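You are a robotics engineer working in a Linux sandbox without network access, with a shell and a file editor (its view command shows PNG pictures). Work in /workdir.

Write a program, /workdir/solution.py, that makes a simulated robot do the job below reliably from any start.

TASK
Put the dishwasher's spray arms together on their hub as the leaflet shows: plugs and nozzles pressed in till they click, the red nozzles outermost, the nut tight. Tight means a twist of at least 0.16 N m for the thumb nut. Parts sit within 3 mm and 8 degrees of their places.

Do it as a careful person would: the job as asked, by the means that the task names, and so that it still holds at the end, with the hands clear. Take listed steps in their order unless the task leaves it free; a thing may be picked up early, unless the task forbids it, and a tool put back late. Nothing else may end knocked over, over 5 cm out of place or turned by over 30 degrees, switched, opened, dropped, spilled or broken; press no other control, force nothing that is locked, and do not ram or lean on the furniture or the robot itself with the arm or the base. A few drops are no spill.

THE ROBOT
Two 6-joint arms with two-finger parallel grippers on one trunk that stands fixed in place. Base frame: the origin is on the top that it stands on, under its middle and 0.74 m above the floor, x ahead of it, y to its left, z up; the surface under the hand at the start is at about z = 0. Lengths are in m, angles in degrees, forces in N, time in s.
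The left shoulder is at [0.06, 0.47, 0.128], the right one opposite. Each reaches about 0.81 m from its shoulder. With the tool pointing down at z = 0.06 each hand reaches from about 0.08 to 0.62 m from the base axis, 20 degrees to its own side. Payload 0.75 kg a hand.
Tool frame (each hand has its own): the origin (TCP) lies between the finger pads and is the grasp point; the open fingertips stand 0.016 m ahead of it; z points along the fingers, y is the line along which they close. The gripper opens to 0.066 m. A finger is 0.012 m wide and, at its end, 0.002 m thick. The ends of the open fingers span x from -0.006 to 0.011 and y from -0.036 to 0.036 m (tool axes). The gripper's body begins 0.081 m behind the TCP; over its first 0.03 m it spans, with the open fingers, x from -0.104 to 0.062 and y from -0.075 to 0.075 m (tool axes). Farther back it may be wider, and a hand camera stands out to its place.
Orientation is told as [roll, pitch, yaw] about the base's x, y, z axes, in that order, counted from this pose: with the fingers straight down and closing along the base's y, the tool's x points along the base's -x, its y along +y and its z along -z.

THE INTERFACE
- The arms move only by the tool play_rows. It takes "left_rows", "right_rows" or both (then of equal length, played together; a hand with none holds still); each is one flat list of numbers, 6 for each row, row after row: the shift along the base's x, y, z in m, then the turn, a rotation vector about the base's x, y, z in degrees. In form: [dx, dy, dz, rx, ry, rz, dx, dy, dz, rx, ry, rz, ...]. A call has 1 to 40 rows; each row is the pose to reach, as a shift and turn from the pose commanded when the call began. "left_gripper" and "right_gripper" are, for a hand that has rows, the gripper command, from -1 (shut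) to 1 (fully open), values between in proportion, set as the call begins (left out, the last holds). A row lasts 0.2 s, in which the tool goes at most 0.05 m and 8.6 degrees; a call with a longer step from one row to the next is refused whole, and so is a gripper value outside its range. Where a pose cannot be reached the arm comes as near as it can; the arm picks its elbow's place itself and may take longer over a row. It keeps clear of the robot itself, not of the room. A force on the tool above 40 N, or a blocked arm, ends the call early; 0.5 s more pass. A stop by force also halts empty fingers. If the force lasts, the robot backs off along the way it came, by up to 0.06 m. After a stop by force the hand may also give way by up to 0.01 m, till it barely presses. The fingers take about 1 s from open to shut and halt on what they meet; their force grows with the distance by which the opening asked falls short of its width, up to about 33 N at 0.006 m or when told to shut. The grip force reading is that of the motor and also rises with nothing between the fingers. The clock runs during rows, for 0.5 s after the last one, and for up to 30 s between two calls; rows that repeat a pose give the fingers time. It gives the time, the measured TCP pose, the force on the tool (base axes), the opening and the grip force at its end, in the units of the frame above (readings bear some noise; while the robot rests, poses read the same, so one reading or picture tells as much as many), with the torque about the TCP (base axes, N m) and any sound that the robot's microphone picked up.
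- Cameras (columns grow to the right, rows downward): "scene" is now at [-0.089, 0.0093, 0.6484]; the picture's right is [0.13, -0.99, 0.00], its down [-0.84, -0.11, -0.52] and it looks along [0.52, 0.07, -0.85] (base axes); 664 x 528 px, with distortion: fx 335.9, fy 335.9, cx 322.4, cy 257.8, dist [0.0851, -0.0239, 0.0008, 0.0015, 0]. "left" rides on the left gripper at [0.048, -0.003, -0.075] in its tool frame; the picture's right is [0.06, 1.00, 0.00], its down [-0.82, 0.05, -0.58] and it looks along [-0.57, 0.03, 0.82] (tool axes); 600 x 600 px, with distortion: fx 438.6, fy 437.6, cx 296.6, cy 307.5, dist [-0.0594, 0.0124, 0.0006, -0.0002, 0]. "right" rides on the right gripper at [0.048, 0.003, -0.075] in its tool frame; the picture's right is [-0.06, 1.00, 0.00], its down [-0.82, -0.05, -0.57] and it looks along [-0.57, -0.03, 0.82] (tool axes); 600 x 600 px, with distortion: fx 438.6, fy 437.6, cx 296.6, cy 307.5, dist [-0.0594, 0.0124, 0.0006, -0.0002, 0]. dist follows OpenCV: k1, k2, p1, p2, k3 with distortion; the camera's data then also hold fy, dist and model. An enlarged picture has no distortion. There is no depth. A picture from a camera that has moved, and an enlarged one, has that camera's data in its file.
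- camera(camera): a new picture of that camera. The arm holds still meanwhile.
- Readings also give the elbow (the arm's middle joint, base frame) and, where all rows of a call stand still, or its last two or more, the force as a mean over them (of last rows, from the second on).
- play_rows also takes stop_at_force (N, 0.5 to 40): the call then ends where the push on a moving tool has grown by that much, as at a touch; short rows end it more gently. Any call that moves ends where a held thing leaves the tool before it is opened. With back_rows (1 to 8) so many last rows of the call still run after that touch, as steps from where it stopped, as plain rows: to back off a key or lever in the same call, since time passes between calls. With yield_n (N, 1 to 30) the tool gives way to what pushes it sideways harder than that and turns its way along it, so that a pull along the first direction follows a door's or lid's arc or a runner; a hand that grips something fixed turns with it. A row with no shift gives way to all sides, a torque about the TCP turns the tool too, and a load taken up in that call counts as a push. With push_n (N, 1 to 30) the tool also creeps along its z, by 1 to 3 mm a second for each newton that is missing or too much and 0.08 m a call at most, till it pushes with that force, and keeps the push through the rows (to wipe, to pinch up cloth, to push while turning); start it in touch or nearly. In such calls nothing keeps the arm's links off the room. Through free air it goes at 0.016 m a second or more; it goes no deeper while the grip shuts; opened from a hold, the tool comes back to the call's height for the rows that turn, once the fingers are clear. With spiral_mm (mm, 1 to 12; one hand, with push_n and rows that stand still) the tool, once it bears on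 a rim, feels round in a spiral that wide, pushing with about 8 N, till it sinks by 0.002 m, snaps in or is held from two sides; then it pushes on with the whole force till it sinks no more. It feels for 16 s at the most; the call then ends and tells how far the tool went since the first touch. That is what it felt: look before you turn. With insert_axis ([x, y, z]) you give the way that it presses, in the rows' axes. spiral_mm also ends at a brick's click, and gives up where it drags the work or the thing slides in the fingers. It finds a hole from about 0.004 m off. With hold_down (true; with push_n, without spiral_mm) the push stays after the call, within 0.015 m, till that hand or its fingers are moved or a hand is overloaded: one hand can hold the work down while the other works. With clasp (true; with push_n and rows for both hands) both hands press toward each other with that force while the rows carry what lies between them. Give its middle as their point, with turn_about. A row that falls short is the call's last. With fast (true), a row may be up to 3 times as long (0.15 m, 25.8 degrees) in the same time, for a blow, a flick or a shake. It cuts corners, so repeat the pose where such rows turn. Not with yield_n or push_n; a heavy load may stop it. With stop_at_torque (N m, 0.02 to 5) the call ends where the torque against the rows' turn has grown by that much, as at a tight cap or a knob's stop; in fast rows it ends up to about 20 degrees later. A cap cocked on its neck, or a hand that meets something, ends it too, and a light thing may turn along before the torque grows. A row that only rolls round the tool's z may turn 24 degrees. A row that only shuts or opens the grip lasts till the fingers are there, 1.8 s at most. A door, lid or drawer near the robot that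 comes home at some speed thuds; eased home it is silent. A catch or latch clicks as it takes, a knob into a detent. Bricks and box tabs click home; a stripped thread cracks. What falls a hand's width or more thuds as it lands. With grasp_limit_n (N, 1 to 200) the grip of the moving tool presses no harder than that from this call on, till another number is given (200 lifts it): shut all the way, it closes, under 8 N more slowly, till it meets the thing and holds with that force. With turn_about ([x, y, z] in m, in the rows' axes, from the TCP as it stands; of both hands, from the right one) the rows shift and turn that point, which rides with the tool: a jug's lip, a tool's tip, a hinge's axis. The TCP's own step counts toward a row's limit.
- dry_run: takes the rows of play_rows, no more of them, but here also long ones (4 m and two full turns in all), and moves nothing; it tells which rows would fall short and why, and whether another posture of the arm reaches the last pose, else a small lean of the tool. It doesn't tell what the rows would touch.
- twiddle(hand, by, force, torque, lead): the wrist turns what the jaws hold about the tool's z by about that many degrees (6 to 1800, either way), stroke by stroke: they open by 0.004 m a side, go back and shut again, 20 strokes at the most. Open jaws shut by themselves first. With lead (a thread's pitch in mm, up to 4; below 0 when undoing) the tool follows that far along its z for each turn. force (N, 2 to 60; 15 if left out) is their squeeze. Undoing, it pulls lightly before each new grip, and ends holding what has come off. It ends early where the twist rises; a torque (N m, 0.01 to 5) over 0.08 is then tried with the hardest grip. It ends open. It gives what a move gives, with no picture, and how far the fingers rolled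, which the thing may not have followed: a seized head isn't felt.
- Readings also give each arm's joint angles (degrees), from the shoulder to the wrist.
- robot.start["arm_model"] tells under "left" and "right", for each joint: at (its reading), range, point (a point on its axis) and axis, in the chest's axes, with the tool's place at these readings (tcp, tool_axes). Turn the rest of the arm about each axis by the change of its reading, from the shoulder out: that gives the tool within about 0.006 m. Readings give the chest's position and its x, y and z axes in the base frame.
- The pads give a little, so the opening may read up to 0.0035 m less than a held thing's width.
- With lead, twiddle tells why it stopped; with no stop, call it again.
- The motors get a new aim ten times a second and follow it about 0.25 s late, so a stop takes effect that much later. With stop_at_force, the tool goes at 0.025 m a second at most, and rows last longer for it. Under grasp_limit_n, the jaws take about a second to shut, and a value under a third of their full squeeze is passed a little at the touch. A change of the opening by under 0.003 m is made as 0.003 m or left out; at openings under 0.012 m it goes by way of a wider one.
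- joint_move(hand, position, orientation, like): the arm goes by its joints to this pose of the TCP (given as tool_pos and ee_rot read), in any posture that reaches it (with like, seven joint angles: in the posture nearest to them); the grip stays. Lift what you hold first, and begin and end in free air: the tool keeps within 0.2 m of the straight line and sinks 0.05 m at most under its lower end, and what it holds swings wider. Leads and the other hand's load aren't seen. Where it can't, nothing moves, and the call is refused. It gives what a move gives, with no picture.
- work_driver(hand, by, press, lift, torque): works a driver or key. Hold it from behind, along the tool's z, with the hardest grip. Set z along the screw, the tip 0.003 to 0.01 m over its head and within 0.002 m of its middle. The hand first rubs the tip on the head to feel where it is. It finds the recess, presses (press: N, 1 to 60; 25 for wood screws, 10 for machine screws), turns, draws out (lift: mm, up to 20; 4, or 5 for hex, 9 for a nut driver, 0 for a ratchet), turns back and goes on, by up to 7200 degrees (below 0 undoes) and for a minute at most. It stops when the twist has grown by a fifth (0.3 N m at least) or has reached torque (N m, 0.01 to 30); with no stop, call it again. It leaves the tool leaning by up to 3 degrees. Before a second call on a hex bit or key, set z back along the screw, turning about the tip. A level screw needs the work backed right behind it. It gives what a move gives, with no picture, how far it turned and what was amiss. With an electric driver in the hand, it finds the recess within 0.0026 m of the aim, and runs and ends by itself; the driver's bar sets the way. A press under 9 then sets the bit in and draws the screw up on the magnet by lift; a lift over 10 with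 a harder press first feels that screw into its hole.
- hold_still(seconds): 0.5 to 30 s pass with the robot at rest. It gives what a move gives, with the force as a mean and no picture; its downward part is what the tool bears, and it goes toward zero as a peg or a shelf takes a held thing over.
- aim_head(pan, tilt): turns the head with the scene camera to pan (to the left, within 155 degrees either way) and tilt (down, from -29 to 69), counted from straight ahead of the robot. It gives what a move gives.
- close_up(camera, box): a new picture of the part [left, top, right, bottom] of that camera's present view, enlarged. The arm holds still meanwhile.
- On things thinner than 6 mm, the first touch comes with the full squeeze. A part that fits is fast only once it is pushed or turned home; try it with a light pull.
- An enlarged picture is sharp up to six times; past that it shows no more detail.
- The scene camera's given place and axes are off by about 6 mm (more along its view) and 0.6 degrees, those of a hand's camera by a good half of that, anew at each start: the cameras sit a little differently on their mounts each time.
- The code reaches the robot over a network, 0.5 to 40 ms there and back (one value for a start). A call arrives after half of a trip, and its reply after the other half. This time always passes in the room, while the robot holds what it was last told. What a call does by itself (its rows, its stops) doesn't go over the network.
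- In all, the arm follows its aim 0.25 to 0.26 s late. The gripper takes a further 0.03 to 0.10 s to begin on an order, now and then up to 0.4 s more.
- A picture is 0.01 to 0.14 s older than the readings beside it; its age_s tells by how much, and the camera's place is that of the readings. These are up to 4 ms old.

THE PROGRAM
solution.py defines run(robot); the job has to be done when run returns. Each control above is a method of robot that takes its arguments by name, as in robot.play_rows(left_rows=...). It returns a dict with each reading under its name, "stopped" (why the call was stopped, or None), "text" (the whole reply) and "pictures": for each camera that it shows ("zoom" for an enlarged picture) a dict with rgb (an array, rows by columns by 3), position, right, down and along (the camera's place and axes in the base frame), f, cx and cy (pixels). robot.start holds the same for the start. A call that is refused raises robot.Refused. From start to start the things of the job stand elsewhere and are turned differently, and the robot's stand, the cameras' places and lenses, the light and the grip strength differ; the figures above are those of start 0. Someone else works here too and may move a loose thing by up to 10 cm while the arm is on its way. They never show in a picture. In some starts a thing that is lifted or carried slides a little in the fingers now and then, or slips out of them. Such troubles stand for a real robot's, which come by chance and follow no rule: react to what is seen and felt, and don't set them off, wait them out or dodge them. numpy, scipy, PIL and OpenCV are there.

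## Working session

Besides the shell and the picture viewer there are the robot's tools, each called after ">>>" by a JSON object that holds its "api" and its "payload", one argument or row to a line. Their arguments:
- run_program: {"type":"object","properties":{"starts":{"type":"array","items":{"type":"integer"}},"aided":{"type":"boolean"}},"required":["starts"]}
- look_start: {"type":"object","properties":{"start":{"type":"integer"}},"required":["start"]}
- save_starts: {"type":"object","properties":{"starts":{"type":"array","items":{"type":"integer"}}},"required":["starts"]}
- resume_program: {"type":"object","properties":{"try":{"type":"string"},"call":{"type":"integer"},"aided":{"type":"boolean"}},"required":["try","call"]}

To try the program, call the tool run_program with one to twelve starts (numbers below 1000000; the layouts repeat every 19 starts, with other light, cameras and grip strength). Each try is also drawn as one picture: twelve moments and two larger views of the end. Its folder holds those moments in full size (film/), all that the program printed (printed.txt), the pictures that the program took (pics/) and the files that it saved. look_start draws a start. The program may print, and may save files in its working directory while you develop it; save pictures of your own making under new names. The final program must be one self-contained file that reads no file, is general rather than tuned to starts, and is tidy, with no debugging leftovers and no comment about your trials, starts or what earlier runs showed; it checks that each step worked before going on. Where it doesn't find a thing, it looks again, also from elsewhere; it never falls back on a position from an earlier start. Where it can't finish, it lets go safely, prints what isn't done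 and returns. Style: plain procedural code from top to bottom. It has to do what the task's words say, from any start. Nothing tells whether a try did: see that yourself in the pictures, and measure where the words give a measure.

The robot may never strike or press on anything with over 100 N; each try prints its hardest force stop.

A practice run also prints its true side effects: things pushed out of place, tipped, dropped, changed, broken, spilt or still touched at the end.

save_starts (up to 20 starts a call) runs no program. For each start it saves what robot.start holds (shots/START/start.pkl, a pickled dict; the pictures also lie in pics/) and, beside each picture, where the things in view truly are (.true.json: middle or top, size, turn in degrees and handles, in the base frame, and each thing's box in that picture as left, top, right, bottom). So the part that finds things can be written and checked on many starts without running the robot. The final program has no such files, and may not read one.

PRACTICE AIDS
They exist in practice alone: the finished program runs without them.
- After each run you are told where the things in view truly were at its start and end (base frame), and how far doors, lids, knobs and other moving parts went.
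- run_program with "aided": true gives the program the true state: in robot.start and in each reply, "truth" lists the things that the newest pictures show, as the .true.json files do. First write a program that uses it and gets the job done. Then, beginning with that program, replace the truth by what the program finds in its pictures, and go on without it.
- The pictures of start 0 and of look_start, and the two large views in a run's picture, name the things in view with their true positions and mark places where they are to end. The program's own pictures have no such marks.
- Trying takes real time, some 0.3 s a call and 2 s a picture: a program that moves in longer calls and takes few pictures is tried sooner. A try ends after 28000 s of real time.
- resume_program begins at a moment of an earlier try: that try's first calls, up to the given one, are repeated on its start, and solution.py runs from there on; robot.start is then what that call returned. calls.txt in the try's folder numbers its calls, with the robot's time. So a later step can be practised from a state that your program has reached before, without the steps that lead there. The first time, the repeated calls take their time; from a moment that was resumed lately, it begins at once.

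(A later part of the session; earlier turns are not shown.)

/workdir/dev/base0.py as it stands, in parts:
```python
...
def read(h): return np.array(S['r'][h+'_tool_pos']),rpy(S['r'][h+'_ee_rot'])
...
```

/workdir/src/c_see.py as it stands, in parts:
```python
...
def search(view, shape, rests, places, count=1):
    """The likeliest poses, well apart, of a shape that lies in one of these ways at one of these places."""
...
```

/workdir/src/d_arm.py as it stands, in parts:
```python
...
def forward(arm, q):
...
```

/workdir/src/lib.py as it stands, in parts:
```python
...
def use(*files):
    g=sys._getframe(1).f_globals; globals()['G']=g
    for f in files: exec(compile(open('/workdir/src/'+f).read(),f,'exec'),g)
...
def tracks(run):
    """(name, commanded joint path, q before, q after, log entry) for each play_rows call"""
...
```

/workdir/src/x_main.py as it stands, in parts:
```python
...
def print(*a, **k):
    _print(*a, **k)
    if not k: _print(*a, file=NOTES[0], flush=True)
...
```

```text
Trying again, as the hub is not where it was.
Trying again, as the left arm did not get to where it was sent.
Trying again, as the left arm did not get to where it was sent.
Trying again, as the left arm did not get to where it was sent.
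Trying again, as the left arm did not get to where it was sent.
Trying again, as the left arm did not get to where it was sent.
Trying again, as the left arm did not get to where it was sent.
Trying again, as the left arm did not get to where it was sent.
Trying again, as the left arm did not get to where it was sent.
Trying again, as the left arm did not get to where it was sent.
Trying again, as the narrow arm is not where it was.
Trying again, as the narrow arm is not where it was.
Trying again, as the narrow arm is not where it was.
Trying again, as the narrow arm is not where it was.
Trying again, as the narrow arm is not where it was.
Trying again, as the narrow arm is not where it was.
Trying again, as the narrow arm is not where it was.
Trying again, as the narrow arm is not where it was.
Giving up: the tries are used up.
Not fitted: red nozzle, red nozzle
calls 903 sim 1488.9 real 2508

start 4: the program ran to its end; ended at 1276 s after 770 calls; force stops 0; side effects: none; picture: runs/026_start4/film.png
truly, at the start (base frame, m): spray arm hub middle [0.384, -0.026, 0.073], turned -23.0 degrees; bearing ring middle [0.281, 0.188, 0.01], turned -82.0 degrees; wide wash arm middle [0.326, 0.36, 0.019], turned 8.0 degrees; spacer bush middle [0.429, 0.181, 0.015], turned -13.0 degrees; narrow rinse arm middle [0.339, 0.276, 0.016], turned 8.0 degrees; flush plug middle [0.46, -0.242, 0.017], turned -87.0 degrees; flush plug middle [0.464, -0.322, 0.017], turned -87.0 degrees; white nozzle middle [0.275, -0.25, 0.018], turned -87.0 degrees; white nozzle middle [0.279, -0.33, 0.018], turned -87.0 degrees; white nozzle middle [0.373, -0.406, 0.018], turned -87.0 degrees; white nozzle middle [0.365, -0.246, 0.018], turned -87.0 degrees; red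 nozzle middle [0.173, -0.379, 0.009], turned -116.0 degrees; red nozzle middle [0.369, -0.326, 0.018], turned -87.0 degrees; thumb nut middle [0.468, -0.402, 0.015], turned -87.0 degrees; nozzle tray middle [0.379, -0.331, 0.007], turned -87.0 degrees; spray arm tray middle [0.337, 0.286, 0.006], turned -82.0 degrees
truly, at the end (base frame, m): spray arm hub middle [0.279, -0.034, 0.073], turned -36.0 degrees; bearing ring middle [0.279, -0.034, 0.055], turned -38.0 degrees; wide wash arm middle [0.279, -0.034, 0.073], turned -30.0 degrees; spacer bush middle [0.279, -0.034, 0.097], turned -60.0 degrees; narrow rinse arm middle [0.279, -0.034, 0.118], turned -33.0 degrees; flush plug middle [0.381, -0.094, 0.082], turned -57.0 degrees; flush plug middle [0.177, 0.025, 0.082], turned -58.0 degrees; white nozzle middle [0.319, -0.061, 0.129], turned -72.0 degrees; white nozzle middle [0.349, -0.08, 0.129], turned -64.0 degrees; white nozzle middle [0.209, 0.012, 0.129], turned -45.0 degrees; white nozzle middle [0.239, -0.008, 0.129], turned -61.0 degrees; red nozzle middle [0.178, 0.031, 0.129], turned -135.0 degrees; red nozzle middle [0.379, -0.1, 0.129], turned -68.0 degrees; thumb nut middle [0.279, -0.034, 0.141], turned -34.0 degrees; blue t-shirt middle [0.478, -0.607, 0.049], its own corners (two of the hem, then the upper outer ends) [[0.596, -0.61, 0.007], [0.453, -0.621, 0.006], [0.593, -0.542, 0.006], [0.551, -0.671, 0.006]], the middle of its top edge [0.341, -0.584, 0.009], 12% lying open; nozzle tray middle [0.379, -0.331, 0.007], turned -87.0 degrees
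Trying again, as the left arm did not get to where it was sent.
Trying again, as the left arm did not get to where it was sent.
Trying again, as the left arm did not get to where it was sent.
Trying again, as the left arm did not get to where it was sent.
Trying again, as the narrow arm is not where it was.
Trying again, as the narrow arm is not where it was.
Trying again, as the narrow arm is not where it was.
Trying again, as there is no way to put the red nozzle in place as it is held.
Trying again, as there is no way to put the red nozzle in place as it is held.
The spray arms are put together.
calls 770 sim 1275.7 real 2374

start 5: the program ran to its end; ended at 183 s after 94 calls; force stops 0; side effects: sa washer is still touched; picture: runs/026_start5/film.png
truly, at the start (base frame, m): spray arm hub middle [0.352, -0.008, 0.073], turned -134.0 degrees; bearing ring middle [0.27, 0.189, 0.01], turned -85.0 degrees; wide wash arm middle [0.325, 0.357, 0.019], turned 5.0 degrees; spacer bush middle [0.442, 0.231, 0.015], turned -167.0 degrees; narrow rinse arm middle [0.333, 0.273, 0.016], turned 5.0 degrees; flush plug middle [0.483, -0.243, 0.017], turned -91.0 degrees; flush plug middle [0.482, -0.323, 0.017], turned -91.0 degrees; white nozzle middle [0.298, -0.241, 0.018], turned -91.0 degrees; white nozzle middle [0.297, -0.321, 0.018], turned -91.0 degrees; white nozzle middle [0.386, -0.402, 0.018], turned -91.0 degrees; white nozzle middle [0.388, -0.242, 0.018], turned -91.0 degrees; red nozzle middle [0.274, -0.43, 0.014], turned 151.0 degrees; red nozzle middle [0.387, -0.322, 0.018], turned -91.0 degrees; thumb nut middle [0.481, -0.403, 0.015], turned -91.0 degrees; nozzle tray middle [0.397, -0.327, 0.007], turned -91.0 degrees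; spray arm tray middle [0.332, 0.283, 0.006], turned -85.0 degrees
truly, at the end (base frame, m): spray arm hub middle [0.255, -0.024, 0.073], turned -136.0 degrees; bearing ring middle [0.321, 0.481, 0.241], turned -100.0 degrees; wide wash arm middle [0.325, 0.357, 0.019], turned 5.0 degrees; spacer bush middle [0.442, 0.231, 0.015], turned -167.0 degrees; narrow rinse arm middle [0.333, 0.273, 0.016], turned 5.0 degrees; flush plug middle [0.483, -0.243, 0.017], turned -91.0 degrees; flush plug middle [0.482, -0.323, 0.017], turned -91.0 degrees; white nozzle middle [0.298, -0.241, 0.018], turned -91.0 degrees; white nozzle middle [0.297, -0.321, 0.018], turned -91.0 degrees; white nozzle middle [0.386, -0.402, 0.018], turned -91.0 degrees; white nozzle middle [0.388, -0.242, 0.018], turned -91.0 degrees; red nozzle middle [0.274, -0.43, 0.014], turned 151.0 degrees; red nozzle middle [0.387, -0.322, 0.018], turned -91.0 degrees; thumb nut middle [0.481, -0.403, 0.015], turned -91.0 degrees; nozzle tray middle [0.397, -0.327, 0.007], turned -91.0 degrees; blue t-shirt middle [0.478, -0.607, 0.049], its own corners (two of the hem, then the upper outer ends) [[0.596, -0.61, 0.007], [0.453, -0.621, 0.006], [0.593, -0.542, 0.006], [0.551, -0.671, 0.006]], the middle of its top edge [0.341, -0.584, 0.009], 12% lying open
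Trying again, as there is no way to put the ring in place as it is held.
Trying again, as there is no way to put the ring in place as it is held.
Trying again, as there is no way to put the ring in place as it is held.
Trying again, as there is no way to put the ring in place as it is held.
Trying again, as there is no way to put the ring in place as it is held.
Trying again, as there is no way to put the ring in place as it is held.
Trying again, as there is no way to put the ring in place as it is held.
Trying again, as there is no way to put the ring in place as it is held.
Giving up: the tries are used up.
Not fitted: ring, wide arm, plug, plug, spacer, narrow arm, nut, white nozzle, white nozzle, white nozzle, white nozzle, red nozzle, red nozzle
calls 94 sim 153.8 real 308

start 6: the program ran to its end; ended at 1166 s after 718 calls; force stops 0; side effects: none; picture: runs/026_start6/film.png
truly, at the start (base frame, m): spray arm hub middle [0.27, -0.067, 0.073], turned 130.0 degrees; bearing ring middle [0.244, 0.135, 0.01], turned -94.0 degrees; wide wash arm middle [0.324, 0.293, 0.019], turned -4.0 degrees; spacer bush middle [0.438, 0.125, 0.015], turned 120.0 degrees; narrow rinse arm middle [0.319, 0.209, 0.016], turned -4.0 degrees; flush plug middle [0.419, -0.274, 0.017], turned -81.0 degrees; flush plug middle [0.433, -0.353, 0.017], turned -81.0 degrees; white nozzle middle [0.237, -0.305, 0.018], turned -81.0 degrees; white nozzle middle [0.25, -0.383, 0.018], turned -81.0 degrees; white nozzle middle [0.352, -0.448, 0.018], turned -81.0 degrees; white nozzle middle [0.326, -0.29, 0.018], turned -81.0 degrees; red nozzle middle [0.248, -0.508, 0.014], turned -162.0 degrees; red nozzle middle [0.339, -0.369, 0.018], turned -81.0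 degrees; thumb nut middle [0.446, -0.432, 0.015], turned -81.0 degrees; nozzle tray middle [0.35, -0.372, 0.007], turned -81.0 degrees; blue t-shirt middle [0.478, -0.657, 0.049], its own corners (two of the hem, then the upper outer ends) [[0.596, -0.66, 0.007], [0.453, -0.671, 0.006], [0.593, -0.592, 0.006], [0.551, -0.721, 0.006]], the middle of its top edge [0.341, -0.634, 0.009], 12% lying open
truly, at the end (base frame, m): spray arm hub middle [0.265, -0.041, 0.073], turned 133.0 degrees; bearing ring middle [0.266, -0.041, 0.055], turned -28.0 degrees; wide wash arm middle [0.266, -0.041, 0.073], turned -30.0 degrees; spacer bush middle [0.266, -0.041, 0.097], turned 90.0 degrees; narrow rinse arm middle [0.266, -0.041, 0.118], turned -37.0 degrees; flush plug middle [0.368, -0.1, 0.082], turned -51.0 degrees; flush plug middle [0.164, 0.019, 0.082], turned -37.0 degrees; white nozzle middle [0.199, 0.01, 0.129], turned -72.0 degrees; white nozzle middle [0.304, -0.07, 0.129], turned -45.0 degrees; white nozzle middle [0.227, -0.012, 0.129], turned -27.0 degrees; white nozzle middle [0.333, -0.092, 0.129], turned -57.0 degrees; red nozzle middle [0.17, 0.031, 0.129], turned -103.0 degrees; red nozzle middle [0.361, -0.113, 0.129], turned -45.0 degrees; thumb nut middle [0.265, -0.041, 0.141], turned -18.0 degrees; nozzle tray middle [0.349, -0.372, 0.007], turned -81.0 degrees; blue t-shirt middle [0.478, -0.657, 0.049], its own corners (two of the hem, then the upper outer ends) [[0.596, -0.66, 0.007], [0.453, -0.671, 0.006], [0.593, -0.592, 0.006], [0.551, -0.721, 0.006]], the middle of its top edge [0.341, -0.634, 0.009], 12% lying open
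Trying again, as the right arm did not get to where it was sent.
Trying again, as the right arm did not get to where it was sent.
Trying again, as the narrow arm is not where it was.
Trying again, as the red nozzle is not on its seat.
The spray arms are put together.
calls 718 sim 1166.5 real 2166

start 7: the program ran to its end; ended at 1434 s after 819 calls; force stops 8, the hardest at 44 N; side effects: none; picture: runs/026_start7/film.png
truly, at the start (base frame, m): spray arm hub middle [0.403, 0.025, 0.073], turned -40.0 degrees; bearing ring middle [0.274, 0.24, 0.01], turned -91.0 degrees; wide wash arm middle [0.348, 0.401, 0.019], turned -1.0 degrees; spacer bush middle [0.415, 0.257, 0.015], turned -47.0 degrees; narrow rinse arm middle [0.346, 0.316, 0.016], turned -1.0 degrees; flush plug middle [0.42, -0.197, 0.017], turned -90.0 degrees; flush plug middle [0.42, -0.277, 0.017], turned -90.0 degrees; white nozzle middle [0.235, -0.197, 0.018], turned -90.0 degrees; white nozzle middle [0.235, -0.277, 0.018], turned -90.0 degrees; white nozzle middle [0.326, -0.357, 0.018], turned -90.0 degrees; white nozzle middle [0.325, -0.197, 0.018], turned -90.0 degrees; red nozzle middle [0.244, -0.406, 0.014], turned 165.0 degrees; red nozzle middle [0.325, -0.277, 0.018], turned -90.0 degrees; thumb nut middle [0.421, -0.357, 0.015], turned -90.0 degrees; nozzle tray middle [0.335, -0.282, 0.007], turned -90.0 degrees; spray arm tray middle [0.346, 0.326, 0.006], turned -91.0 degrees
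truly, at the end (base frame, m): spray arm hub middle [0.255, -0.045, 0.073], turned -46.0 degrees; bearing ring middle [0.255, -0.046, 0.055], turned 136.0 degrees; wide wash arm middle [0.255, -0.045, 0.073], turned -30.0 degrees; spacer bush middle [0.255, -0.045, 0.097], turned -74.0 degrees; narrow rinse arm middle [0.254, -0.045, 0.118], turned -25.0 degrees; flush plug middle [0.357, -0.105, 0.082], turned -61.0 degrees; flush plug middle [0.153, 0.015, 0.082], turned -62.0 degrees; white nozzle middle [0.298, -0.066, 0.129], turned -88.0 degrees; white nozzle middle [0.33, -0.081, 0.129], turned -75.0 degrees; white nozzle middle [0.178, -0.009, 0.129], turned -40.0 degrees; white nozzle middle [0.211, -0.025, 0.129], turned 77.0 degrees; red nozzle middle [0.247, -0.408, 0.014], turned -104.0 degrees; red nozzle middle [0.363, -0.096, 0.129], turned -58.0 degrees; thumb nut middle [0.255, -0.045, 0.141], turned -39.0 degrees; blue t-shirt middle [0.478, -0.557, 0.049], its own corners (two of the hem, then the upper outer ends) [[0.596, -0.56, 0.007], [0.453, -0.571, 0.006], [0.593, -0.492, 0.006], [0.551, -0.621, 0.006]], the middle of its top edge [0.341, -0.534, 0.009], 12% lying open; laundry basket middle [0.475, -0.554, 0.04], turned -90.0 degrees
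 the force on the tool passed its limit at 41 N (the readings are from after the stop); the commanded pose is now the measured one.
  [738] STOP stopped in row 6 (right hand): the force on the tool passed its limit at 44 N (the readings are from after the stop); the commanded pose is now the measured one
Trying again, as the right arm was stopped: stopped in row 6 (right hand): the force on the tool passed its limit at 44 N (the readings are from after the stop); the commanded pose is now the measured one.
  [754] STOP stopped in row 5 (right hand): the force on the tool passed its limit at 43 N (the readings are from after the stop); the commanded pose is now the measured one
Trying again, as the right arm was stopped: stopped in row 5 (right hand): the force on the tool passed its limit at 43 N (the readings are from after the stop); the commanded pose is now the measured one.
  [768] STOP stopped in row 4 (right hand): the force on the tool passed its limit at 42 N (the readings are from after the stop); the commanded pose is now the measured one
Trying again, as the right arm was stopped: stopped in row 4 (right hand): the force on the tool passed its limit at 42 N (the readings are from after the stop); the commanded pose is now the measured one.
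  [785] STOP stopped in row 6 (right hand): the force on the tool passed its limit at 40 N (the readings are from after the stop); the commanded pose is now the measured one
Trying again, as the right arm was stopped: stopped in row 6 (right hand): the force on the tool passed its limit at 40 N (the readings are from after the stop); the commanded pose is now the measured one.
  [800] STOP stopped in row 4 (right hand): the force on the tool passed its limit at 43 N (the readings are from after the stop); the commanded pose is now the measured one
Trying again, as the right arm was stopped: stopped in row 4 (right hand): the force on the tool passed its limit at 43 N (the readings are from after the stop); the commanded pose is now the measured one.
  [816] STOP stopped in row 4 (right hand): the force on the tool passed its limit at 43 N (the readings are from after the stop); the commanded pose is now the measured one
Trying again, as the right arm was stopped: stopped in row 4 (right hand): the force on the tool passed its limit at 43 N (the readings are from after the stop); the commanded pose is now the measured one.
Giving up: the tries are used up.
Not fitted: red nozzle
calls 819 sim 1434.5 real 2373

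start 8: the program ran to its end; ended at 530 s after 274 calls; force stops 0; side effects: none; picture: runs/026_start8/film.png
truly, at the start (base frame, m): spray arm hub middle [0.389, -0.119, 0.073], turned -83.0 degrees; bearing ring middle [0.262, 0.138, 0.01], turned -82.0 degrees; wide wash arm middle [0.308, 0.309, 0.019], turned 8.0 degrees; spacer bush middle [0.447, 0.143, 0.015], turned 73.0 degrees; narrow rinse arm middle [0.32, 0.225, 0.016], turned 8.0 degrees; flush plug middle [0.43, -0.301, 0.017], turned -91.0 degrees; flush plug middle [0.428, -0.381, 0.017], turned -91.0 degrees; white nozzle middle [0.245, -0.297, 0.018], turned -91.0 degrees; white nozzle middle [0.243, -0.377, 0.018], turned -91.0 degrees; white nozzle middle [0.331, -0.459, 0.018], turned -91.0 degrees; white nozzle middle [0.335, -0.299, 0.018], turned -91.0 degrees; red nozzle middle [0.256, -0.485, 0.014], turned -132.0 degrees; red nozzle middle [0.333, -0.379, 0.018], turned -91.0 degrees; thumb nut middle [0.426, -0.461, 0.015], turned -91.0 degrees; nozzle tray middle [0.343, -0.384, 0.007], turned -91.0 degrees; spray arm tray middle [0.318, 0.235, 0.006], turned -82.0 degrees
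truly, at the end (base frame, m): spray arm hub middle [0.214, -0.013, 0.073], turned -81.0 degrees; bearing ring middle [0.214, -0.013, 0.055], turned -52.0 degrees; wide wash arm middle [0.309, 0.311, 0.019], turned 8.0 degrees; spacer bush middle [0.447, 0.143, 0.015], turned 73.0 degrees; narrow rinse arm middle [0.32, 0.225, 0.016], turned 8.0 degrees; flush plug middle [0.43, -0.301, 0.017], turned -91.0 degrees; flush plug middle [0.428, -0.381, 0.017], turned -91.0 degrees; white nozzle middle [0.245, -0.297, 0.018], turned -91.0 degrees; white nozzle middle [0.243, -0.377, 0.018], turned -91.0 degrees; white nozzle middle [0.331, -0.459, 0.018], turned -91.0 degrees; white nozzle middle [0.335, -0.299, 0.018], turned -91.0 degrees; red nozzle middle [0.256, -0.485, 0.014], turned -132.0 degrees; red nozzle middle [0.333, -0.379, 0.018], turned -91.0 degrees; thumb nut middle [0.426, -0.461, 0.015], turned -91.0 degrees; nozzle tray middle [0.343, -0.384, 0.007], turned -91.0 degrees; blue t-shirt middle [0.478, -0.656, 0.049], its own corners (two of the hem, then the upper outer ends) [[0.596, -0.66, 0.007], [0.453, -0.671, 0.006], [0.594, -0.592, 0.006], [0.552, -0.72, 0.006]], the middle of its top edge [0.341, -0.634, 0.009], 12% lying open
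Trying again, as the hub is not where it was.
Trying again, as the left arm did not get to where it was sent.
Trying again, as the left arm did not get to where it was sent.
Trying again, as the left arm did not get to where it was sent.
Trying again, as the left arm did not get to where it was sent.
Trying again, as the left arm did not get to where it was sent.
Trying again, as the left arm did not get to where it was sent.
Trying again, as the left arm did not get to where it was sent.
Trying again, as the left arm did not get to where it was sent.
Giving up: the tries are used up.
Not fitted: wide arm, plug, plug, spacer, narrow arm, nut, white nozzle, white nozzle, white nozzle, white nozzle, red nozzle, red nozzle
calls 274 sim 530.3 real 776

start 9: the program ran to its end; ended at 1638 s after 993 calls; force stops 0; side effects: none; picture: runs/026_start9/film.png
truly, at the start (base frame, m): spray arm hub middle [0.329, 0.008, 0.073], turned -165.0 degrees; bearing ring middle [0.265, 0.241, 0.01], turned -90.0 degrees; wide wash arm middle [0.335, 0.403, 0.019], turned 0.0 degrees; spacer bush middle [0.468, 0.229, 0.015], turned 98.0 degrees; narrow rinse arm middle [0.335, 0.318, 0.016], turned 0.0 degrees; flush plug middle [0.415, -0.183, 0.017], turned -87.0 degrees; flush plug middle [0.419, -0.262, 0.017], turned -87.0 degrees; white nozzle middle [0.231, -0.191, 0.018], turned -87.0 degrees; white nozzle middle [0.234, -0.271, 0.018], turned -87.0 degrees; white nozzle middle [0.328, -0.347, 0.018], turned -87.0 degrees; white nozzle middle [0.321, -0.187, 0.018], turned -87.0 degrees; red nozzle middle [0.214, -0.349, 0.014], turned -63.0 degrees; red nozzle middle [0.324, -0.267, 0.018], turned -87.0 degrees; thumb nut middle [0.422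, -0.342, 0.015], turned -87.0 degrees; nozzle tray middle [0.334, -0.271, 0.007], turned -87.0 degrees; spray arm tray middle [0.335, 0.328, 0.006], turned -90.0 degrees
truly, at the end (base frame, m): spray arm hub middle [0.255, -0.031, 0.073], turned -158.0 degrees; bearing ring middle [0.255, -0.031, 0.055], turned -61.0 degrees; wide wash arm middle [0.255, -0.031, 0.073], turned -27.0 degrees; spacer bush middle [0.255, -0.031, 0.097], turned 36.0 degrees; narrow rinse arm middle [0.256, -0.031, 0.118], turned 70.0 degrees; flush plug middle [0.361, -0.085, 0.082], turned -70.0 degrees; flush plug middle [0.15, 0.022, 0.082], turned -56.0 degrees; white nozzle middle [0.239, -0.076, 0.129], turned 13.0 degrees; white nozzle middle [0.285, 0.048, 0.129], turned 32.0 degrees; white nozzle middle [0.227, -0.11, 0.129], turned 57.0 degrees; white nozzle middle [0.272, 0.014, 0.129], turned 86.0 degrees; red nozzle middle [0.372, -0.31, 0.018], turned 19.0 degrees; red nozzle middle [0.297, 0.081, 0.128], turned 35.0 degrees; thumb nut middle [0.255, -0.031, 0.141], turned -52.0 degrees; blue t-shirt middle [0.478, -0.556, 0.049], its own corners (two of the hem, then the upper outer ends) [[0.596, -0.56, 0.007], [0.453, -0.571, 0.006], [0.594, -0.492, 0.006], [0.552, -0.62, 0.006]], the middle of its top edge [0.341, -0.534, 0.009], 12% lying open; spray arm tray middle [0.335, 0.328, 0.006], turned -90.0 degrees
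Trying again, as the left arm did not get to where it was sent.
Trying again, as the left arm did not get to where it was sent.
Trying again, as the left arm did not get to where it was sent.
Trying again, as the left arm did not get to where it was sent.
Trying again, as the left arm did not get to where it was sent.
Trying again, as the left arm did not get to where it was sent.
Trying again, as the narrow arm is not where it was.
Trying again, as the red nozzle is not on its seat.
Trying again, as the narrow arm is not where it was.
Trying again, as the red nozzle does not go onto its seat.
Trying again, as the narrow arm is not where it was.
Trying again, as the red nozzle could not be lined up.
Trying again, as the narrow arm is not where it was.
Trying again, as the narrow arm is not where it was.
Giving up: the tries are used up.
Not fitted: red nozzle, red nozzle
calls 993 sim 1637.7 real 3402

start 10: the program ran to its end; ended at 1027 s after 603 calls; force stops 0; side effects: none; picture: runs/026_start10/film.png
truly, at the start (base frame, m): spray arm hub middle [0.296, -0.095, 0.073], turned -74.0 degrees; bearing ring middle [0.231, 0.139, 0.01], turned -90.0 degrees; wide wash arm middle [0.301, 0.301, 0.019], turned 0.0 degrees; spacer bush middle [0.429, 0.126, 0.015], turned -85.0 degrees; narrow rinse arm middle [0.301, 0.216, 0.016], turned 0.0 degrees; flush plug middle [0.456, -0.295, 0.017], turned -88.0 degrees; flush plug middle [0.459, -0.375, 0.017], turned -88.0 degrees; white nozzle middle [0.271, -0.303, 0.018], turned -88.0 degrees; white nozzle middle [0.274, -0.383, 0.018], turned -88.0 degrees; white nozzle middle [0.368, -0.459, 0.018], turned -88.0 degrees; white nozzle middle [0.361, -0.299, 0.018], turned -88.0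 degrees; red nozzle middle [0.239, -0.503, 0.014], turned -84.0 degrees; red nozzle middle [0.364, -0.379, 0.018], turned -88.0 degrees; thumb nut middle [0.463, -0.455, 0.015], turned -88.0 degrees; nozzle tray middle [0.374, -0.384, 0.007], turned -88.0 degrees; spray arm leaflet middle [0.598, 0.247, 0.133], turned -84.0 degrees
truly, at the end (base frame, m): spray arm hub middle [0.257, -0.046, 0.073], turned -77.0 degrees; bearing ring middle [0.258, -0.046, 0.055], turned -160.0 degrees; wide wash arm middle [0.257, -0.046, 0.073], turned 151.0 degrees; spacer bush middle [0.258, -0.047, 0.097], turned -71.0 degrees; narrow rinse arm middle [0.258, -0.047, 0.118], turned -30.0 degrees; flush plug middle [0.154, 0.012, 0.082], turned -44.0 degrees; flush plug middle [0.36, -0.104, 0.082], turned -41.0 degrees; white nozzle middle [0.299, -0.071, 0.129], turned -75.0 degrees; white nozzle middle [0.216, -0.022, 0.129], turned -59.0 degrees; white nozzle middle [0.33, -0.089, 0.129], turned -28.0 degrees; white nozzle middle [0.185, -0.004, 0.129], turned -59.0 degrees; red nozzle middle [0.154, 0.014, 0.129], turned -122.0 degrees; red nozzle middle [0.361, -0.107, 0.129], turned -43.0 degrees; thumb nut middle [0.257, -0.046, 0.141], turned -20.0 degrees; nozzle tray middle [0.374, -0.384, 0.007], turned -88.0 degrees; blue t-shirt middle [0.478, -0.657, 0.049], its own corners (two of the hem, then the upper outer ends) [[0.596, -0.66, 0.007], [0.453, -0.671, 0.006], [0.593, -0.592, 0.006], [0.551, -0.721, 0.006]], the middle of its top edge [0.341, -0.634, 0.009], 12% lying open
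Trying again, as the left arm did not get to where it was sent.
Trying again, as the left arm did not get to where it was sent.
Trying again, as the left arm did not get to where it was sent.
The spray arms are put together.
calls 603 sim 1027.4 real 1919

start 11: the program ran to its end; ended at 1672 s after 997 calls; force stops 0; side effects: none; picture: runs/026_start11/film.png
truly, at the start (base frame, m): spray arm hub middle [0.393, -0.054, 0.073], turned -106.0 degrees; bearing ring middle [0.25, 0.125, 0.01], turned -89.0 degrees; wide wash arm middle [0.316, 0.29, 0.019], turned 1.0 degrees; spacer bush middle [0.382, 0.109, 0.015], turned -151.0 degrees; narrow rinse arm middle [0.318, 0.205, 0.016], turned 1.0 degrees; flush plug middle [0.445, -0.295, 0.017], turned -90.0 degrees; flush plug middle [0.445, -0.375, 0.017], turned -90.0 degrees; white nozzle middle [0.26, -0.294, 0.018], turned -90.0 degrees; white nozzle middle [0.26, -0.374, 0.018], turned -90.0 degrees; white nozzle middle [0.35, -0.454, 0.018], turned -90.0 degrees; white nozzle middle [0.35, -0.294, 0.018], turned -90.0 degrees; red nozzle middle [0.265, -0.498, 0.014], turned 59.0 degrees; red nozzle middle [0.35, -0.374, 0.018], turned -90.0 degrees; thumb nut middle [0.445, -0.455, 0.015], turned -90.0 degrees; nozzle tray middle [0.36, -0.379, 0.007], turned -90.0 degrees; blue t-shirt middle [0.478, -0.657, 0.049], its own corners (two of the hem, then the upper outer ends) [[0.596, -0.66, 0.007], [0.453, -0.671, 0.006], [0.593, -0.592, 0.006], [0.551, -0.721, 0.006]], the middle of its top edge [0.341, -0.634, 0.009], 12% lying open
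truly, at the end (base frame, m): spray arm hub middle [0.286, -0.041, 0.073], turned -103.0 degrees; bearing ring middle [0.286, -0.041, 0.055], turned -50.0 degrees; wide wash arm middle [0.286, -0.041, 0.073], turned -28.0 degrees; spacer bush middle [0.286, -0.041, 0.097], turned -165.0 degrees; narrow rinse arm middle [0.286, -0.041, 0.118], turned -34.0 degrees; flush plug middle [0.39, -0.097, 0.082], turned -43.0 degrees; flush plug middle [0.182, 0.015, 0.082], turned -43.0 degrees; white nozzle middle [0.356, -0.088, 0.129], turned -64.0 degrees; white nozzle middle [0.246, -0.014, 0.129], turned -48.0 degrees; white nozzle middle [0.326, -0.068, 0.129], turned -11.0 degrees; white nozzle middle [0.216, 0.006, 0.129], turned -63.0 degrees; red nozzle middle [0.264, -0.497, 0.014], turned 149.0 degrees; red nozzle middle [0.386, -0.108, 0.129], turned -46.0 degrees; thumb nut middle [0.286, -0.041, 0.141], turned -23.0 degrees; nozzle tray middle [0.36, -0.379, 0.007], turned -90.0 degrees; blue t-shirt middle [0.478, -0.657, 0.049], its own corners (two of the hem, then the upper outer ends) [[0.596, -0.66, 0.007], [0.453, -0.671, 0.006], [0.593, -0.592, 0.006], [0.551, -0.721, 0.006]], the middle of its top edge [0.341, -0.634, 0.009], 12% lying open
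Trying again, as the left arm did not get to where it was sent.
Trying again, as the left arm did not get to where it was sent.
Trying again, as the left arm did not get to where it was sent.
Trying again, as the left arm did not get to where it was sent.
Trying again, as the left arm did not get to where it was sent.
Trying again, as the left arm did not get to where it was sent.
Trying again, as the left arm did not get to where it was sent.
Trying again, as the narrow arm is not where it was.
Trying again, as the left arm did not get to where it was sent.
Trying again, as the left arm did not get to where it was sent.
Trying again, as the hub is not where it was.
Trying again, as the nut does not go onto its seat.
Trying again, as the narrow arm is not where it was.
Trying again, as the narrow arm is not where it was.
Trying again, as the narrow arm is not where it was.
Trying again, as the narrow arm is not where it was.
Trying again, as the narrow arm is not where it was.
Trying again, as the right arm did not get to where it was sent.
Trying again, as the right arm did not get to where it was sent.
Trying again, as the right arm did not get to where it was sent.
Trying again, as the right arm did not get to where it was sent.
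Trying again, as the right arm did not get to where it was sent.
Trying again, as the right arm did not get to where it was sent.
Trying again, as the right arm did not get to where it was sent.
Trying again, as the right arm did not get to where it was sent.
Giving up: the tries are used up.
Not fitted: red nozzle
calls 997 sim 1672.2 real 2888
```

```bash
cd /workdir; cat > src/t21.py <<'E'
import sys; sys.path.insert(0,'/workdir/src')
from lib import *
use('a_base.py','b_shapes.py','c_see.py','d_arm.py','e_look.py','f_plan.py','g_hands.py','h_job.py','x_dev.py')
import re
for d in sorted(glob.glob(f'/workdir/runs/{sys.argv[1]}_*')):
    txt=open(d+'/notes.txt').read().split('\n'); run_=os.path.basename(d); tr=None
    for k,line in enumerate(txt):
        if 'did not get' in line:
            n=int(re.search(r'\[(\d+)\]',txt[k+1]).group(1)); tr=tr or {t[4]['n']:t for t in tracks(run_)}
            name,path,q0,q1,l,arm=tr[n]
            print(run_,n,name,len(path),'q0',q0.round(0),'cmd',path[-1].round(0),'err',(q1-path[-1]).round(1),'tool',forward(arm,q1)[:3,3].round(0),'F',l['reply'][name+'_contact_force'],'w',l['reply'][name+'_width'],'|',txt[k-1][:50].strip())
E
python3 src/t21.py 026
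```

```text
026_start0 116 left 14 q0 [68. 32. 54. -1. 96. 46.] cmd [ 72.  51.  12.  -1. 116.  50.] err [ 0.1 -0.3  4.1 -0.1 -1.8  0.2] tool [234. -43. 186.] F [-1.6, 4.6, -4.8] w 0.0495 | [114] started [ 2.   -0.62 71.05] 72.0
026_start1 104 left 31 q0 [ 17.  -6. 133.  -6.  43.  21.] cmd [ 74.  52.  12. -10. 107.  39.] err [ 0.1 -0.4  4.5  0.4 -2.   0.4] tool [245. -75. 187.] F [-0.3, 1.8, -4.4] w 0.0496 | [102] width 49.6 49.9 [-0.04  0.12 -0.01]
026_start10 91 left 36 q0 [  34.    5.  119.    1.   67. -155.] cmd [ 78.  53.  12. -15. 107.  44.] err [ 0.1 -1.   5.5  0.3 -2.6  0.6] tool [228. -82. 178.] F [0.3, -2.4, -1.6] w 0.0495 | [89] width 49.5 49.9 [ 0.39 -0.12 -0.19]
026_start10 98 left 29 q0 [  1. -15. 101.  -6.  95.  -4.] cmd [ 78.  53.  12. -15. 106.  40.] err [ 0.1 -1.4  8.5  0.2 -4.1  1.2] tool [226. -84. 170.] F [2.4, -14.9, -1.0] w 0.0495 | [97] survey white nozzle 1.25 [ 357.77 -305.65
026_start10 231 left 24 q0 [ 54.   4. 121. -19.  49.  56.] cmd [ 78.  53.  12. -15. 106.  39.] err [-0.1  0.6  4.   0.3 -1.5  0.3] tool [227. -85. 169.] F [1.6, -9.0, -1.3] w 0.0393 | [229] width 39.3 39.74 [-0.35  0.7  -0.28]
026_start11 100 left 26 q0 [ 40.  -4. 130. -11.  44.  50.] cmd [ 74.  52.  12.  -9. 105.  45.] err [ 0.1 -1.1  5.   0.1 -2.2  0.4] tool [251. -79. 188.] F [-1.1, 5.4, -3.6] w 0.0495 | [98] width 49.5 49.9 [-0.06  0.03  0.26]
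026_start11 107 left 28 q0 [  2. -16. 101.   0.  93.   3.] cmd [ 73.  52.  12.  -8. 105.  42.] err [ 0.1 -0.2  3.5  0.3 -1.5  0.3] tool [252. -81. 187.] F [-0.5, 0.7, -3.6] w 0.0495 | [106] survey white nozzle 1.21 [ 260.54 -286.2
026_start11 131 left 26 q0 [ 40.  -4. 131. -11.  44.  51.] cmd [ 73.  52.  12.  -8. 104.  43.] err [ 0.1 -0.4  3.8  0.1 -1.6  0.5] tool [254. -80. 187.] F [-0.3, 0.6, -1.1] w 0.0495 | [129] width 49.5 49.9 [0.35 0.43 0.64]
026_start11 153 left 14 q0 [69. 38. 44. -7. 88. 41.] cmd [ 74.  52.  12. -10. 103.  44.] err [ 0.  -0.3  3.6  0.3 -1.4  0.3] tool [252. -83. 192.] F [-1.3, 1.9, -2.1] w 0.0495 | [151] started [-1.3   0.23 68.56] 72.0
026_start11 178 left 26 q0 [ 40.  -4. 130. -10.  44.  49.] cmd [ 73.  52.  12.  -8. 104.  42.] err [ 0.  -1.   5.7  0.3 -2.6  0.6] tool [252. -81. 186.] F [-1.4, 5.9, -4.3] w 0.0495 | [176] width 49.5 49.9 [-0.14 -0.72 -0.88]
026_start11 302 left 24 q0 [ 51.   6. 118. -12.  48.  62.] cmd [ 73.  52.  12.  -8. 105.  43.] err [ 0.1 -1.6  5.3  0.4 -2.2  0.4] tool [251. -79. 189.] F [-2.5, 8.4, -3.0] w 0.0393 | [300] width 39.3 39.74 [ 0.02 -0.09  0.23]
026_start11 309 left 28 q0 [  2. -16. 102.   0.  93.   3.] cmd [ 73.  52.  12.  -8. 104.  42.] err [ 0.  -1.3  5.8  0.4 -3.   0.3] tool [254. -82. 185.] F [1.1, -2.5, -1.3] w 0.0393 | [308] survey white nozzle 1.2 [ 262.03 -287.7
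026_start11 340 left 22 q0 [ 57.  16. 104. -12.  54.  67.] cmd [ 73.  52.  12.  -8. 104.  42.] err [-0.1 -0.3  3.6  0.3 -1.4  0.2] tool [255. -80. 186.] F [-0.5, 2.6, -1.9] w 0.0393 | [338] width 39.3 39.74 [-0.51 -0.23  0.84]
026_start11 364 left 22 q0 [ 57.  16. 105. -12.  53.  67.] cmd [ 73.  52.  12.  -8. 104.  42.] err [ 0.1 -1.2  6.   0.2 -2.6  0.5] tool [253. -82. 185.] F [-2.2, 4.7, -4.6] w 0.0393 | [362] width 39.3 39.74 [-0.27 -0.12 -0.2 ]
026_start11 902 right 8 q0 [ 42. -10. 150. -38.  58. 137.] cmd [ 41.  -8. 152. -42.  54. 140.] err [ 1.4 -2.4 -1.2  3.2  3.8 -2.5] tool [ 252. -502.   37.] F [-0.3, 0.5, 3.4] w 0.0255 | [900] spot red nozzle [ 0.05 -0.2   0.08] [-0.
026_start11 916 right 8 q0 [ 42. -10. 150. -39.  58. 137.] cmd [ 41.  -8. 152. -42.  54. 140.] err [ 1.4 -2.1 -1.3  3.2  4.3 -3.5] tool [ 251. -501.   37.] F [-1.4, -1.1, 3.5] w 0.026 | [913] spot red nozzle [0.32 0.22 0.12] [-0.06
026_start11 929 right 8 q0 [ 42. -10. 150. -38.  58. 136.] cmd [ 41.  -8. 151. -41.  54. 140.] err [ 1.2 -2.4 -1.1  2.8  3.5 -2.8] tool [ 252. -503.   37.] F [-0.7, -1.0, 3.5] w 0.026 | [927] spot red nozzle [-0.16 -0.56  0.4 ] [-0.
026_start11 942 right 8 q0 [ 42. -11. 151. -39.  58. 137.] cmd [ 41.  -8. 151. -42.  54. 140.] err [ 1.4 -2.5 -0.8  2.9  3.7 -2.3] tool [ 251. -501.   37.] F [-1.7, 0.8, 2.9] w 0.026 | [940] spot red nozzle [ 0.02 -0.2   0.29] [-0.
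026_start11 955 right 8 q0 [ 42. -10. 151. -39.  58. 136.] cmd [ 41.  -8. 152. -42.  54. 140.] err [ 1.  -2.7 -1.   3.   3.4 -3.2] tool [ 252. -502.   37.] F [-0.3, 1.0, 1.0] w 0.026 | [953] spot red nozzle [ 0.34 -0.21  0.21] [-0.
026_start11 968 right 8 q0 [ 42. -10. 150. -39.  58. 137.] cmd [ 41.  -8. 151. -41.  54. 139.] err [ 1.1 -2.4 -0.9  2.7  3.5 -2.5] tool [ 252. -502.   36.] F [-0.5, 0.3, 2.6] w 0.026 | [966] spot red nozzle [-0.21 -0.33  0.23] [-0.
026_start11 981 right 8 q0 [ 42. -10. 150. -39.  58. 137.] cmd [ 41.  -8. 151. -42.  54. 139.] err [ 1.5 -2.4 -1.   2.8  3.5 -2.5] tool [ 252. -503.   37.] F [-0.2, -1.0, 3.6] w 0.026 | [979] spot red nozzle [ 0.24 -0.13  0.32] [-0.
026_start11 994 right 8 q0 [ 43. -10. 151. -39.  58. 137.] cmd [ 41.  -8. 152. -42.  54. 140.] err [ 1.5 -2.8 -0.8  3.   3.7 -3. ] tool [ 251. -502.   37.] F [-1.2, 0.0, 1.4] w 0.026 | [992] spot red nozzle [ 0.19 -0.28  0.32] [-0.
026_start3 129 left 31 q0 [ 13.  -1. 126.   1.  55.  13.] cmd [ 74.  52.  12.   1. 114.  45.] err [ 0.1 -2.1  9.6  0.  -4.7  0.3] tool [209. -58. 171.] F [4.3, -17.1, -0.1] w 0.0494 | [127] width 49.4 49.9 [ 0.28  0.05 -0.23]
026_start3 136 left 28 q0 [ -0. -17. 103.   0.  94.   1.] cmd [ 74.  52.  12.   1. 114.  46.] err [-0.   0.1  4.2  0.  -1.9  0.2] tool [211. -59. 177.] F [1.6, -7.8, -1.7] w 0.0494 | [135] survey white nozzle 1.24 [ 396.66 -363.9
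026_start3 281 left 28 q0 [ 28.   4. 120.   1.  55.  28.] cmd [ 74.  52.  12.   0. 114.  46.] err [-0.1 -0.6  6.6  0.1 -3.3 -0.1] tool [215. -59. 168.] F [3.2, -12.7, -0.5] w 0.0391 | [279] width 39.1 39.74 [ 0.38 -0.64  0.61]
026_start3 288 left 28 q0 [ -0. -18. 103.   0.  95.   2.] cmd [ 74.  52.  12.   0. 114.  47.] err [ 0.  -0.9  3.9  0.1 -1.8  0.3] tool [210. -59. 186.] F [-2.0, 6.9, -2.5] w 0.0391 | [287] survey white nozzle 1.28 [ 396.66 -363.9
026_start3 312 left 28 q0 [ 28.   4. 120.   1.  56.  27.] cmd [ 74.  52.  12.   1. 114.  46.] err [-0.2 -0.7  3.6  0.1 -1.6 -0. ] tool [211. -59. 186.] F [-2.3, 5.3, -2.0] w 0.0391 | [310] width 39.1 39.74 [ 0.67 -0.01  0.35]
026_start3 319 left 28 q0 [ -0. -17. 103.   0.  94.   2.] cmd [ 74.  52.  12.   1. 114.  46.] err [ 0.  -0.5  5.7 -0.1 -2.7 -0. ] tool [210. -60. 174.] F [2.8, -10.9, -0.5] w 0.0391 | [318] survey white nozzle 1.28 [ 305.41 -202.4
026_start3 355 left 14 q0 [70. 35. 48.  1. 95. 42.] cmd [ 74.  52.  12.   1. 114.  46.] err [-0.1 -2.2  7.5 -0.  -3.8 -0. ] tool [215. -59. 183.] F [-1.2, 2.9, -3.8] w 0.0391 | [353] started [-0.11  0.4  20.46] 24.0
026_start3 374 left 14 q0 [70. 36. 47.  0. 96. 42.] cmd [ 74.  52.  12.   1. 113.  46.] err [-0.1  0.1  4.9 -0.  -2.3 -0.1] tool [215. -61. 174.] F [3.6, -9.9, -3.5] w 0.0391 | [372] started [-0.28 -0.12 20.56] 24.0
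026_start3 397 left 28 q0 [ 28.   3. 121.   1.  55.  27.] cmd [ 74.  52.  12.   1. 114.  46.] err [ 0.  -0.4  3.2  0.1 -1.4 -0. ] tool [210. -59. 184.] F [-1.0, 5.9, -3.1] w 0.0391 | [395] width 39.1 39.74 [ 0.55 -0.18  0.88]
026_start4 99 left 29 q0 [ 28.  -9. 136. -12.  43.  44.] cmd [ 75.  52.  12. -10. 105.  39.] err [-2.6 -2.   4.9  0.4 -1.2 -0.3] tool [267. -67. 199.] F [-3.8, 8.5, -5.2] w 0.0496 | [97] width 49.6 49.9 [ 0.26 -0.11 -0.01]
026_start4 106 left 28 q0 [  0. -16. 102.  -2.  94.   0.] cmd [ 75.  52.  12. -10. 105.  42.] err [-2.7 -2.   4.4  0.5 -0.1 -1.8] tool [267. -63. 201.] F [-2.5, 7.1, -4.2] w 0.0496 | [105] survey white nozzle 1.21 [ 366.74 -247.3
026_start4 130 left 29 q0 [ 28.  -9. 136. -11.  44.  42.] cmd [ 75.  52.  12. -10. 106.  42.] err [-0.  -0.9  7.5  0.4 -3.6  0.5] tool [245. -80. 177.] F [3.5, -14.2, -0.5] w 0.0496 | [128] width 49.6 49.9 [ 0.26  0.42 -1.  ]
026_start4 266 left 26 q0 [ 41.   2. 124. -14.  47.  58.] cmd [ 75.  52.  12. -11. 105.  41.] err [ 0.2 -2.4  7.5  0.2 -3.5  0.6] tool [247. -80. 186.] F [2.0, -5.8, 0.2] w 0.0393 | [264] width 39.3 39.74 [ 0.04 -0.69  0.74]
026_start6 460 right 24 q0 [-44.  -4. 129.  -1.  65.   4.] cmd [-68.  53.  12.  -3. 124.  -9.] err [-0.2 -1.   3.9  0.1 -1.6  0.3] tool [239.  12. 184.] F [-2.2, -5.1, -0.6] w 0.0156 | [458] width 15.6 16.94 [-0.75  0.    0.41]
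026_start6 467 right 25 q0 [  0. -20. 104.  -1.  94.   3.] cmd [-69.  53.  12.  -3. 124.  -9.] err [-0.  -1.7  5.4  0.  -2.6  0.2] tool [236.  15. 183.] F [-2.7, -8.0, -2.3] w 0.0156 | [466] survey white nozzle 1.21 [ 369.74 -452.2
026_start7 117 left 29 q0 [  0. -17. 102.   5.  93.  -6.] cmd [ 76.  51.  12.  -4. 105.  37.] err [ 0.2 -0.6  3.7  0.1 -1.8  0.5] tool [209. -91. 198.] F [-0.7, 1.7, -1.5] w 0.0494 | [116] survey white nozzle 1.28 [ 326.36 -185.9
026_start7 319 left 28 q0 [ 29.  -3. 130.  -3.  42.  28.] cmd [ 75.  51.  12.  -3. 105.  36.] err [ 0.   0.4  4.2  0.2 -2.  -0. ] tool [222. -91. 182.] F [0.7, -4.3, -3.5] w 0.0394 | [317] width 39.4 39.74 [-0.71  0.11  0.79]
026_start7 360 left 28 q0 [ 29.  -3. 129.  -2.  43.  28.] cmd [ 76.  51.  12.  -4. 105.  37.] err [ 0.1 -1.5  6.1  0.2 -2.5  0.1] tool [212. -89. 192.] F [-1.3, 4.7, -2.1] w 0.0394 | [358] width 39.4 39.74 [ 0.41 -0.2  -0.09]
026_start7 367 left 29 q0 [ -0. -17. 103.   6.  93.  -6.] cmd [ 76.  51.  12.  -4. 105.  37.] err [ 0.2 -0.9  4.5  0.1 -1.8  0.3] tool [211. -90. 194.] F [-0.2, 1.0, -0.9] w 0.0394 | [366] survey white nozzle 1.27 [ 326.36 -346.0
026_start7 392 left 28 q0 [ 29.  -3. 129.  -2.  43.  27.] cmd [ 76.  51.  12.  -4. 105.  37.] err [ 0.2 -1.   4.7  0.3 -2.   0.1] tool [211. -91. 194.] F [-1.9, 4.5, -3.0] w 0.0394 | [390] width 39.4 39.74 [-0.07 -0.36  0.35]
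026_start8 105 left 27 q0 [ 31.  -2. 127.   3.  54.  42.] cmd [ 74.  52.  12.   3. 114.  62.] err [ 0.1 -1.3  6.9 -0.1 -3.4  0.2] tool [203. -61. 182.] F [0.7, -5.1, -1.3] w 0.0494 | [103] width 49.4 49.9 [-0.71 -0.12  0.23]
026_start8 112 left 28 q0 [ -1. -15. 101.   3.  94.   2.] cmd [ 74.  52.  12.   3. 114.  61.] err [ 0.2 -0.8  6.1 -0.1 -2.9  0.3] tool [202. -62. 179.] F [2.9, -9.7, -1.3] w 0.0494 | [111] survey white nozzle 1.19 [ 327.85 -464.2
026_start8 135 left 27 q0 [ 32.  -2. 127.   2.  54.  42.] cmd [ 74.  52.  12.   2. 114.  62.] err [ 0.1 -1.   4.4 -0.1 -2.  -0.1] tool [203. -61. 188.] F [-1.3, 5.1, -3.6] w 0.0494 | [133] width 49.4 49.9 [-0.49 -0.11  0.98]
026_start8 142 left 28 q0 [ -1. -16. 101.   3.  94.   1.] cmd [ 74.  52.  12.   2. 114.  62.] err [ 0.  -1.1  5.3 -0.1 -2.7 -0.1] tool [204. -62. 186.] F [0.8, -3.7, -0.1] w 0.0494 | [141] survey white nozzle 1.18 [ 327.85 -464.2
026_start8 165 left 27 q0 [ 31.  -2. 127.   3.  54.  42.] cmd [ 74.  52.  12.   3. 114.  61.] err [ 0.1 -1.1  5.8 -0.1 -2.8 -0. ] tool [202. -61. 184.] F [1.5, -5.2, -0.3] w 0.0494 | [163] width 49.4 49.9 [-0.75  0.01  0.15]
026_start8 172 left 28 q0 [ -1. -16. 102.   3.  93.   1.] cmd [ 74.  52.  12.   3. 114.  61.] err [ 0.  -0.7  4.4  0.1 -2.2  0.1] tool [203. -62. 186.] F [0.1, -0.3, -1.9] w 0.0494 | [171] survey white nozzle 1.18 [ 327.85 -464.2
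026_start8 222 left 14 q0 [71. 32. 54.  3. 94. 59.] cmd [ 74.  51.  12.   2. 114.  61.] err [-0.  -1.8  8.1  0.1 -4.2 -0.3] tool [204. -61. 182.] F [2.6, -8.3, -1.3] w 0.0494 | [220] started [-1.1   0.84 68.14] 72.0
026_start8 264 left 14 q0 [71. 32. 54.  3. 93. 58.] cmd [ 74.  51.  12.   2. 113.  61.] err [-0.1 -1.2  4.8  0.  -2.1 -0.2] tool [205. -61. 194.] F [-2.5, 7.7, -4.1] w 0.0494 | [262] started [-0.63  0.76 68.3 ] 72.0
026_start9 113 left 11 q0 [70. 31. 55. -7. 88. 34.] cmd [ 75.  51.  12.  -7. 112.  36.] err [ 0.  -1.3  5.7 -0.  -2.6  0.3] tool [230. -60. 197.] F [1.7, -4.0, -0.6] w 0.0495 | [111] started [ 0.77 -0.59 69.35] 72.0
026_start9 120 left 25 q0 [ -0. -16. 102.   0.  98.  -3.] cmd [ 75.  51.  12.  -7. 111.  39.] err [ 0.1 -0.9  4.2  0.2 -1.7  0.1] tool [228. -61. 195.] F [-1.2, 5.0, -3.1] w 0.0495 | [119] survey white nozzle 1.21 [ 338.32 -347.5
026_start9 144 left 31 q0 [ 15.  -8. 135.  -4.  45.  14.] cmd [ 75.  51.  12.  -9. 110.  39.] err [ 0.1 -1.2  6.6  0.3 -3.1  0.6] tool [232. -67. 185.] F [2.2, -8.2, -0.7] w 0.0495 | [142] width 49.5 49.9 [-0.29  0.35  0.36]
026_start9 151 left 28 q0 [  0. -16. 102.   0.  98.  -2.] cmd [ 75.  51.  12.  -9. 110.  39.] err [ 0.1 -1.3  4.9  0.1 -2.2  0.5] tool [232. -67. 195.] F [-1.8, 7.0, -3.5] w 0.0495 | [150] survey white nozzle 1.2 [ 338.32 -347.54
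026_start9 174 left 31 q0 [ 15.  -8. 135.  -5.  45.  15.] cmd [ 75.  51.  12.  -9. 110.  39.] err [ 0.  -0.5  4.1  0.2 -1.8  0.4] tool [232. -67. 191.] F [0.9, -4.4, -1.5] w 0.0495 | [172] width 49.5 49.9 [0.21 0.38 0.43]
026_start9 309 left 28 q0 [ 31.  -2. 128.  -9.  48.  35.] cmd [ 75.  52.  12.  -9. 110.  39.] err [-0.  -1.6  5.1  0.4 -2.3  0.5] tool [236. -65. 194.] F [-1.7, 6.5, -2.4] w 0.0394 | [307] width 39.4 39.74 [-0.93 -0.31 -0.19]
```

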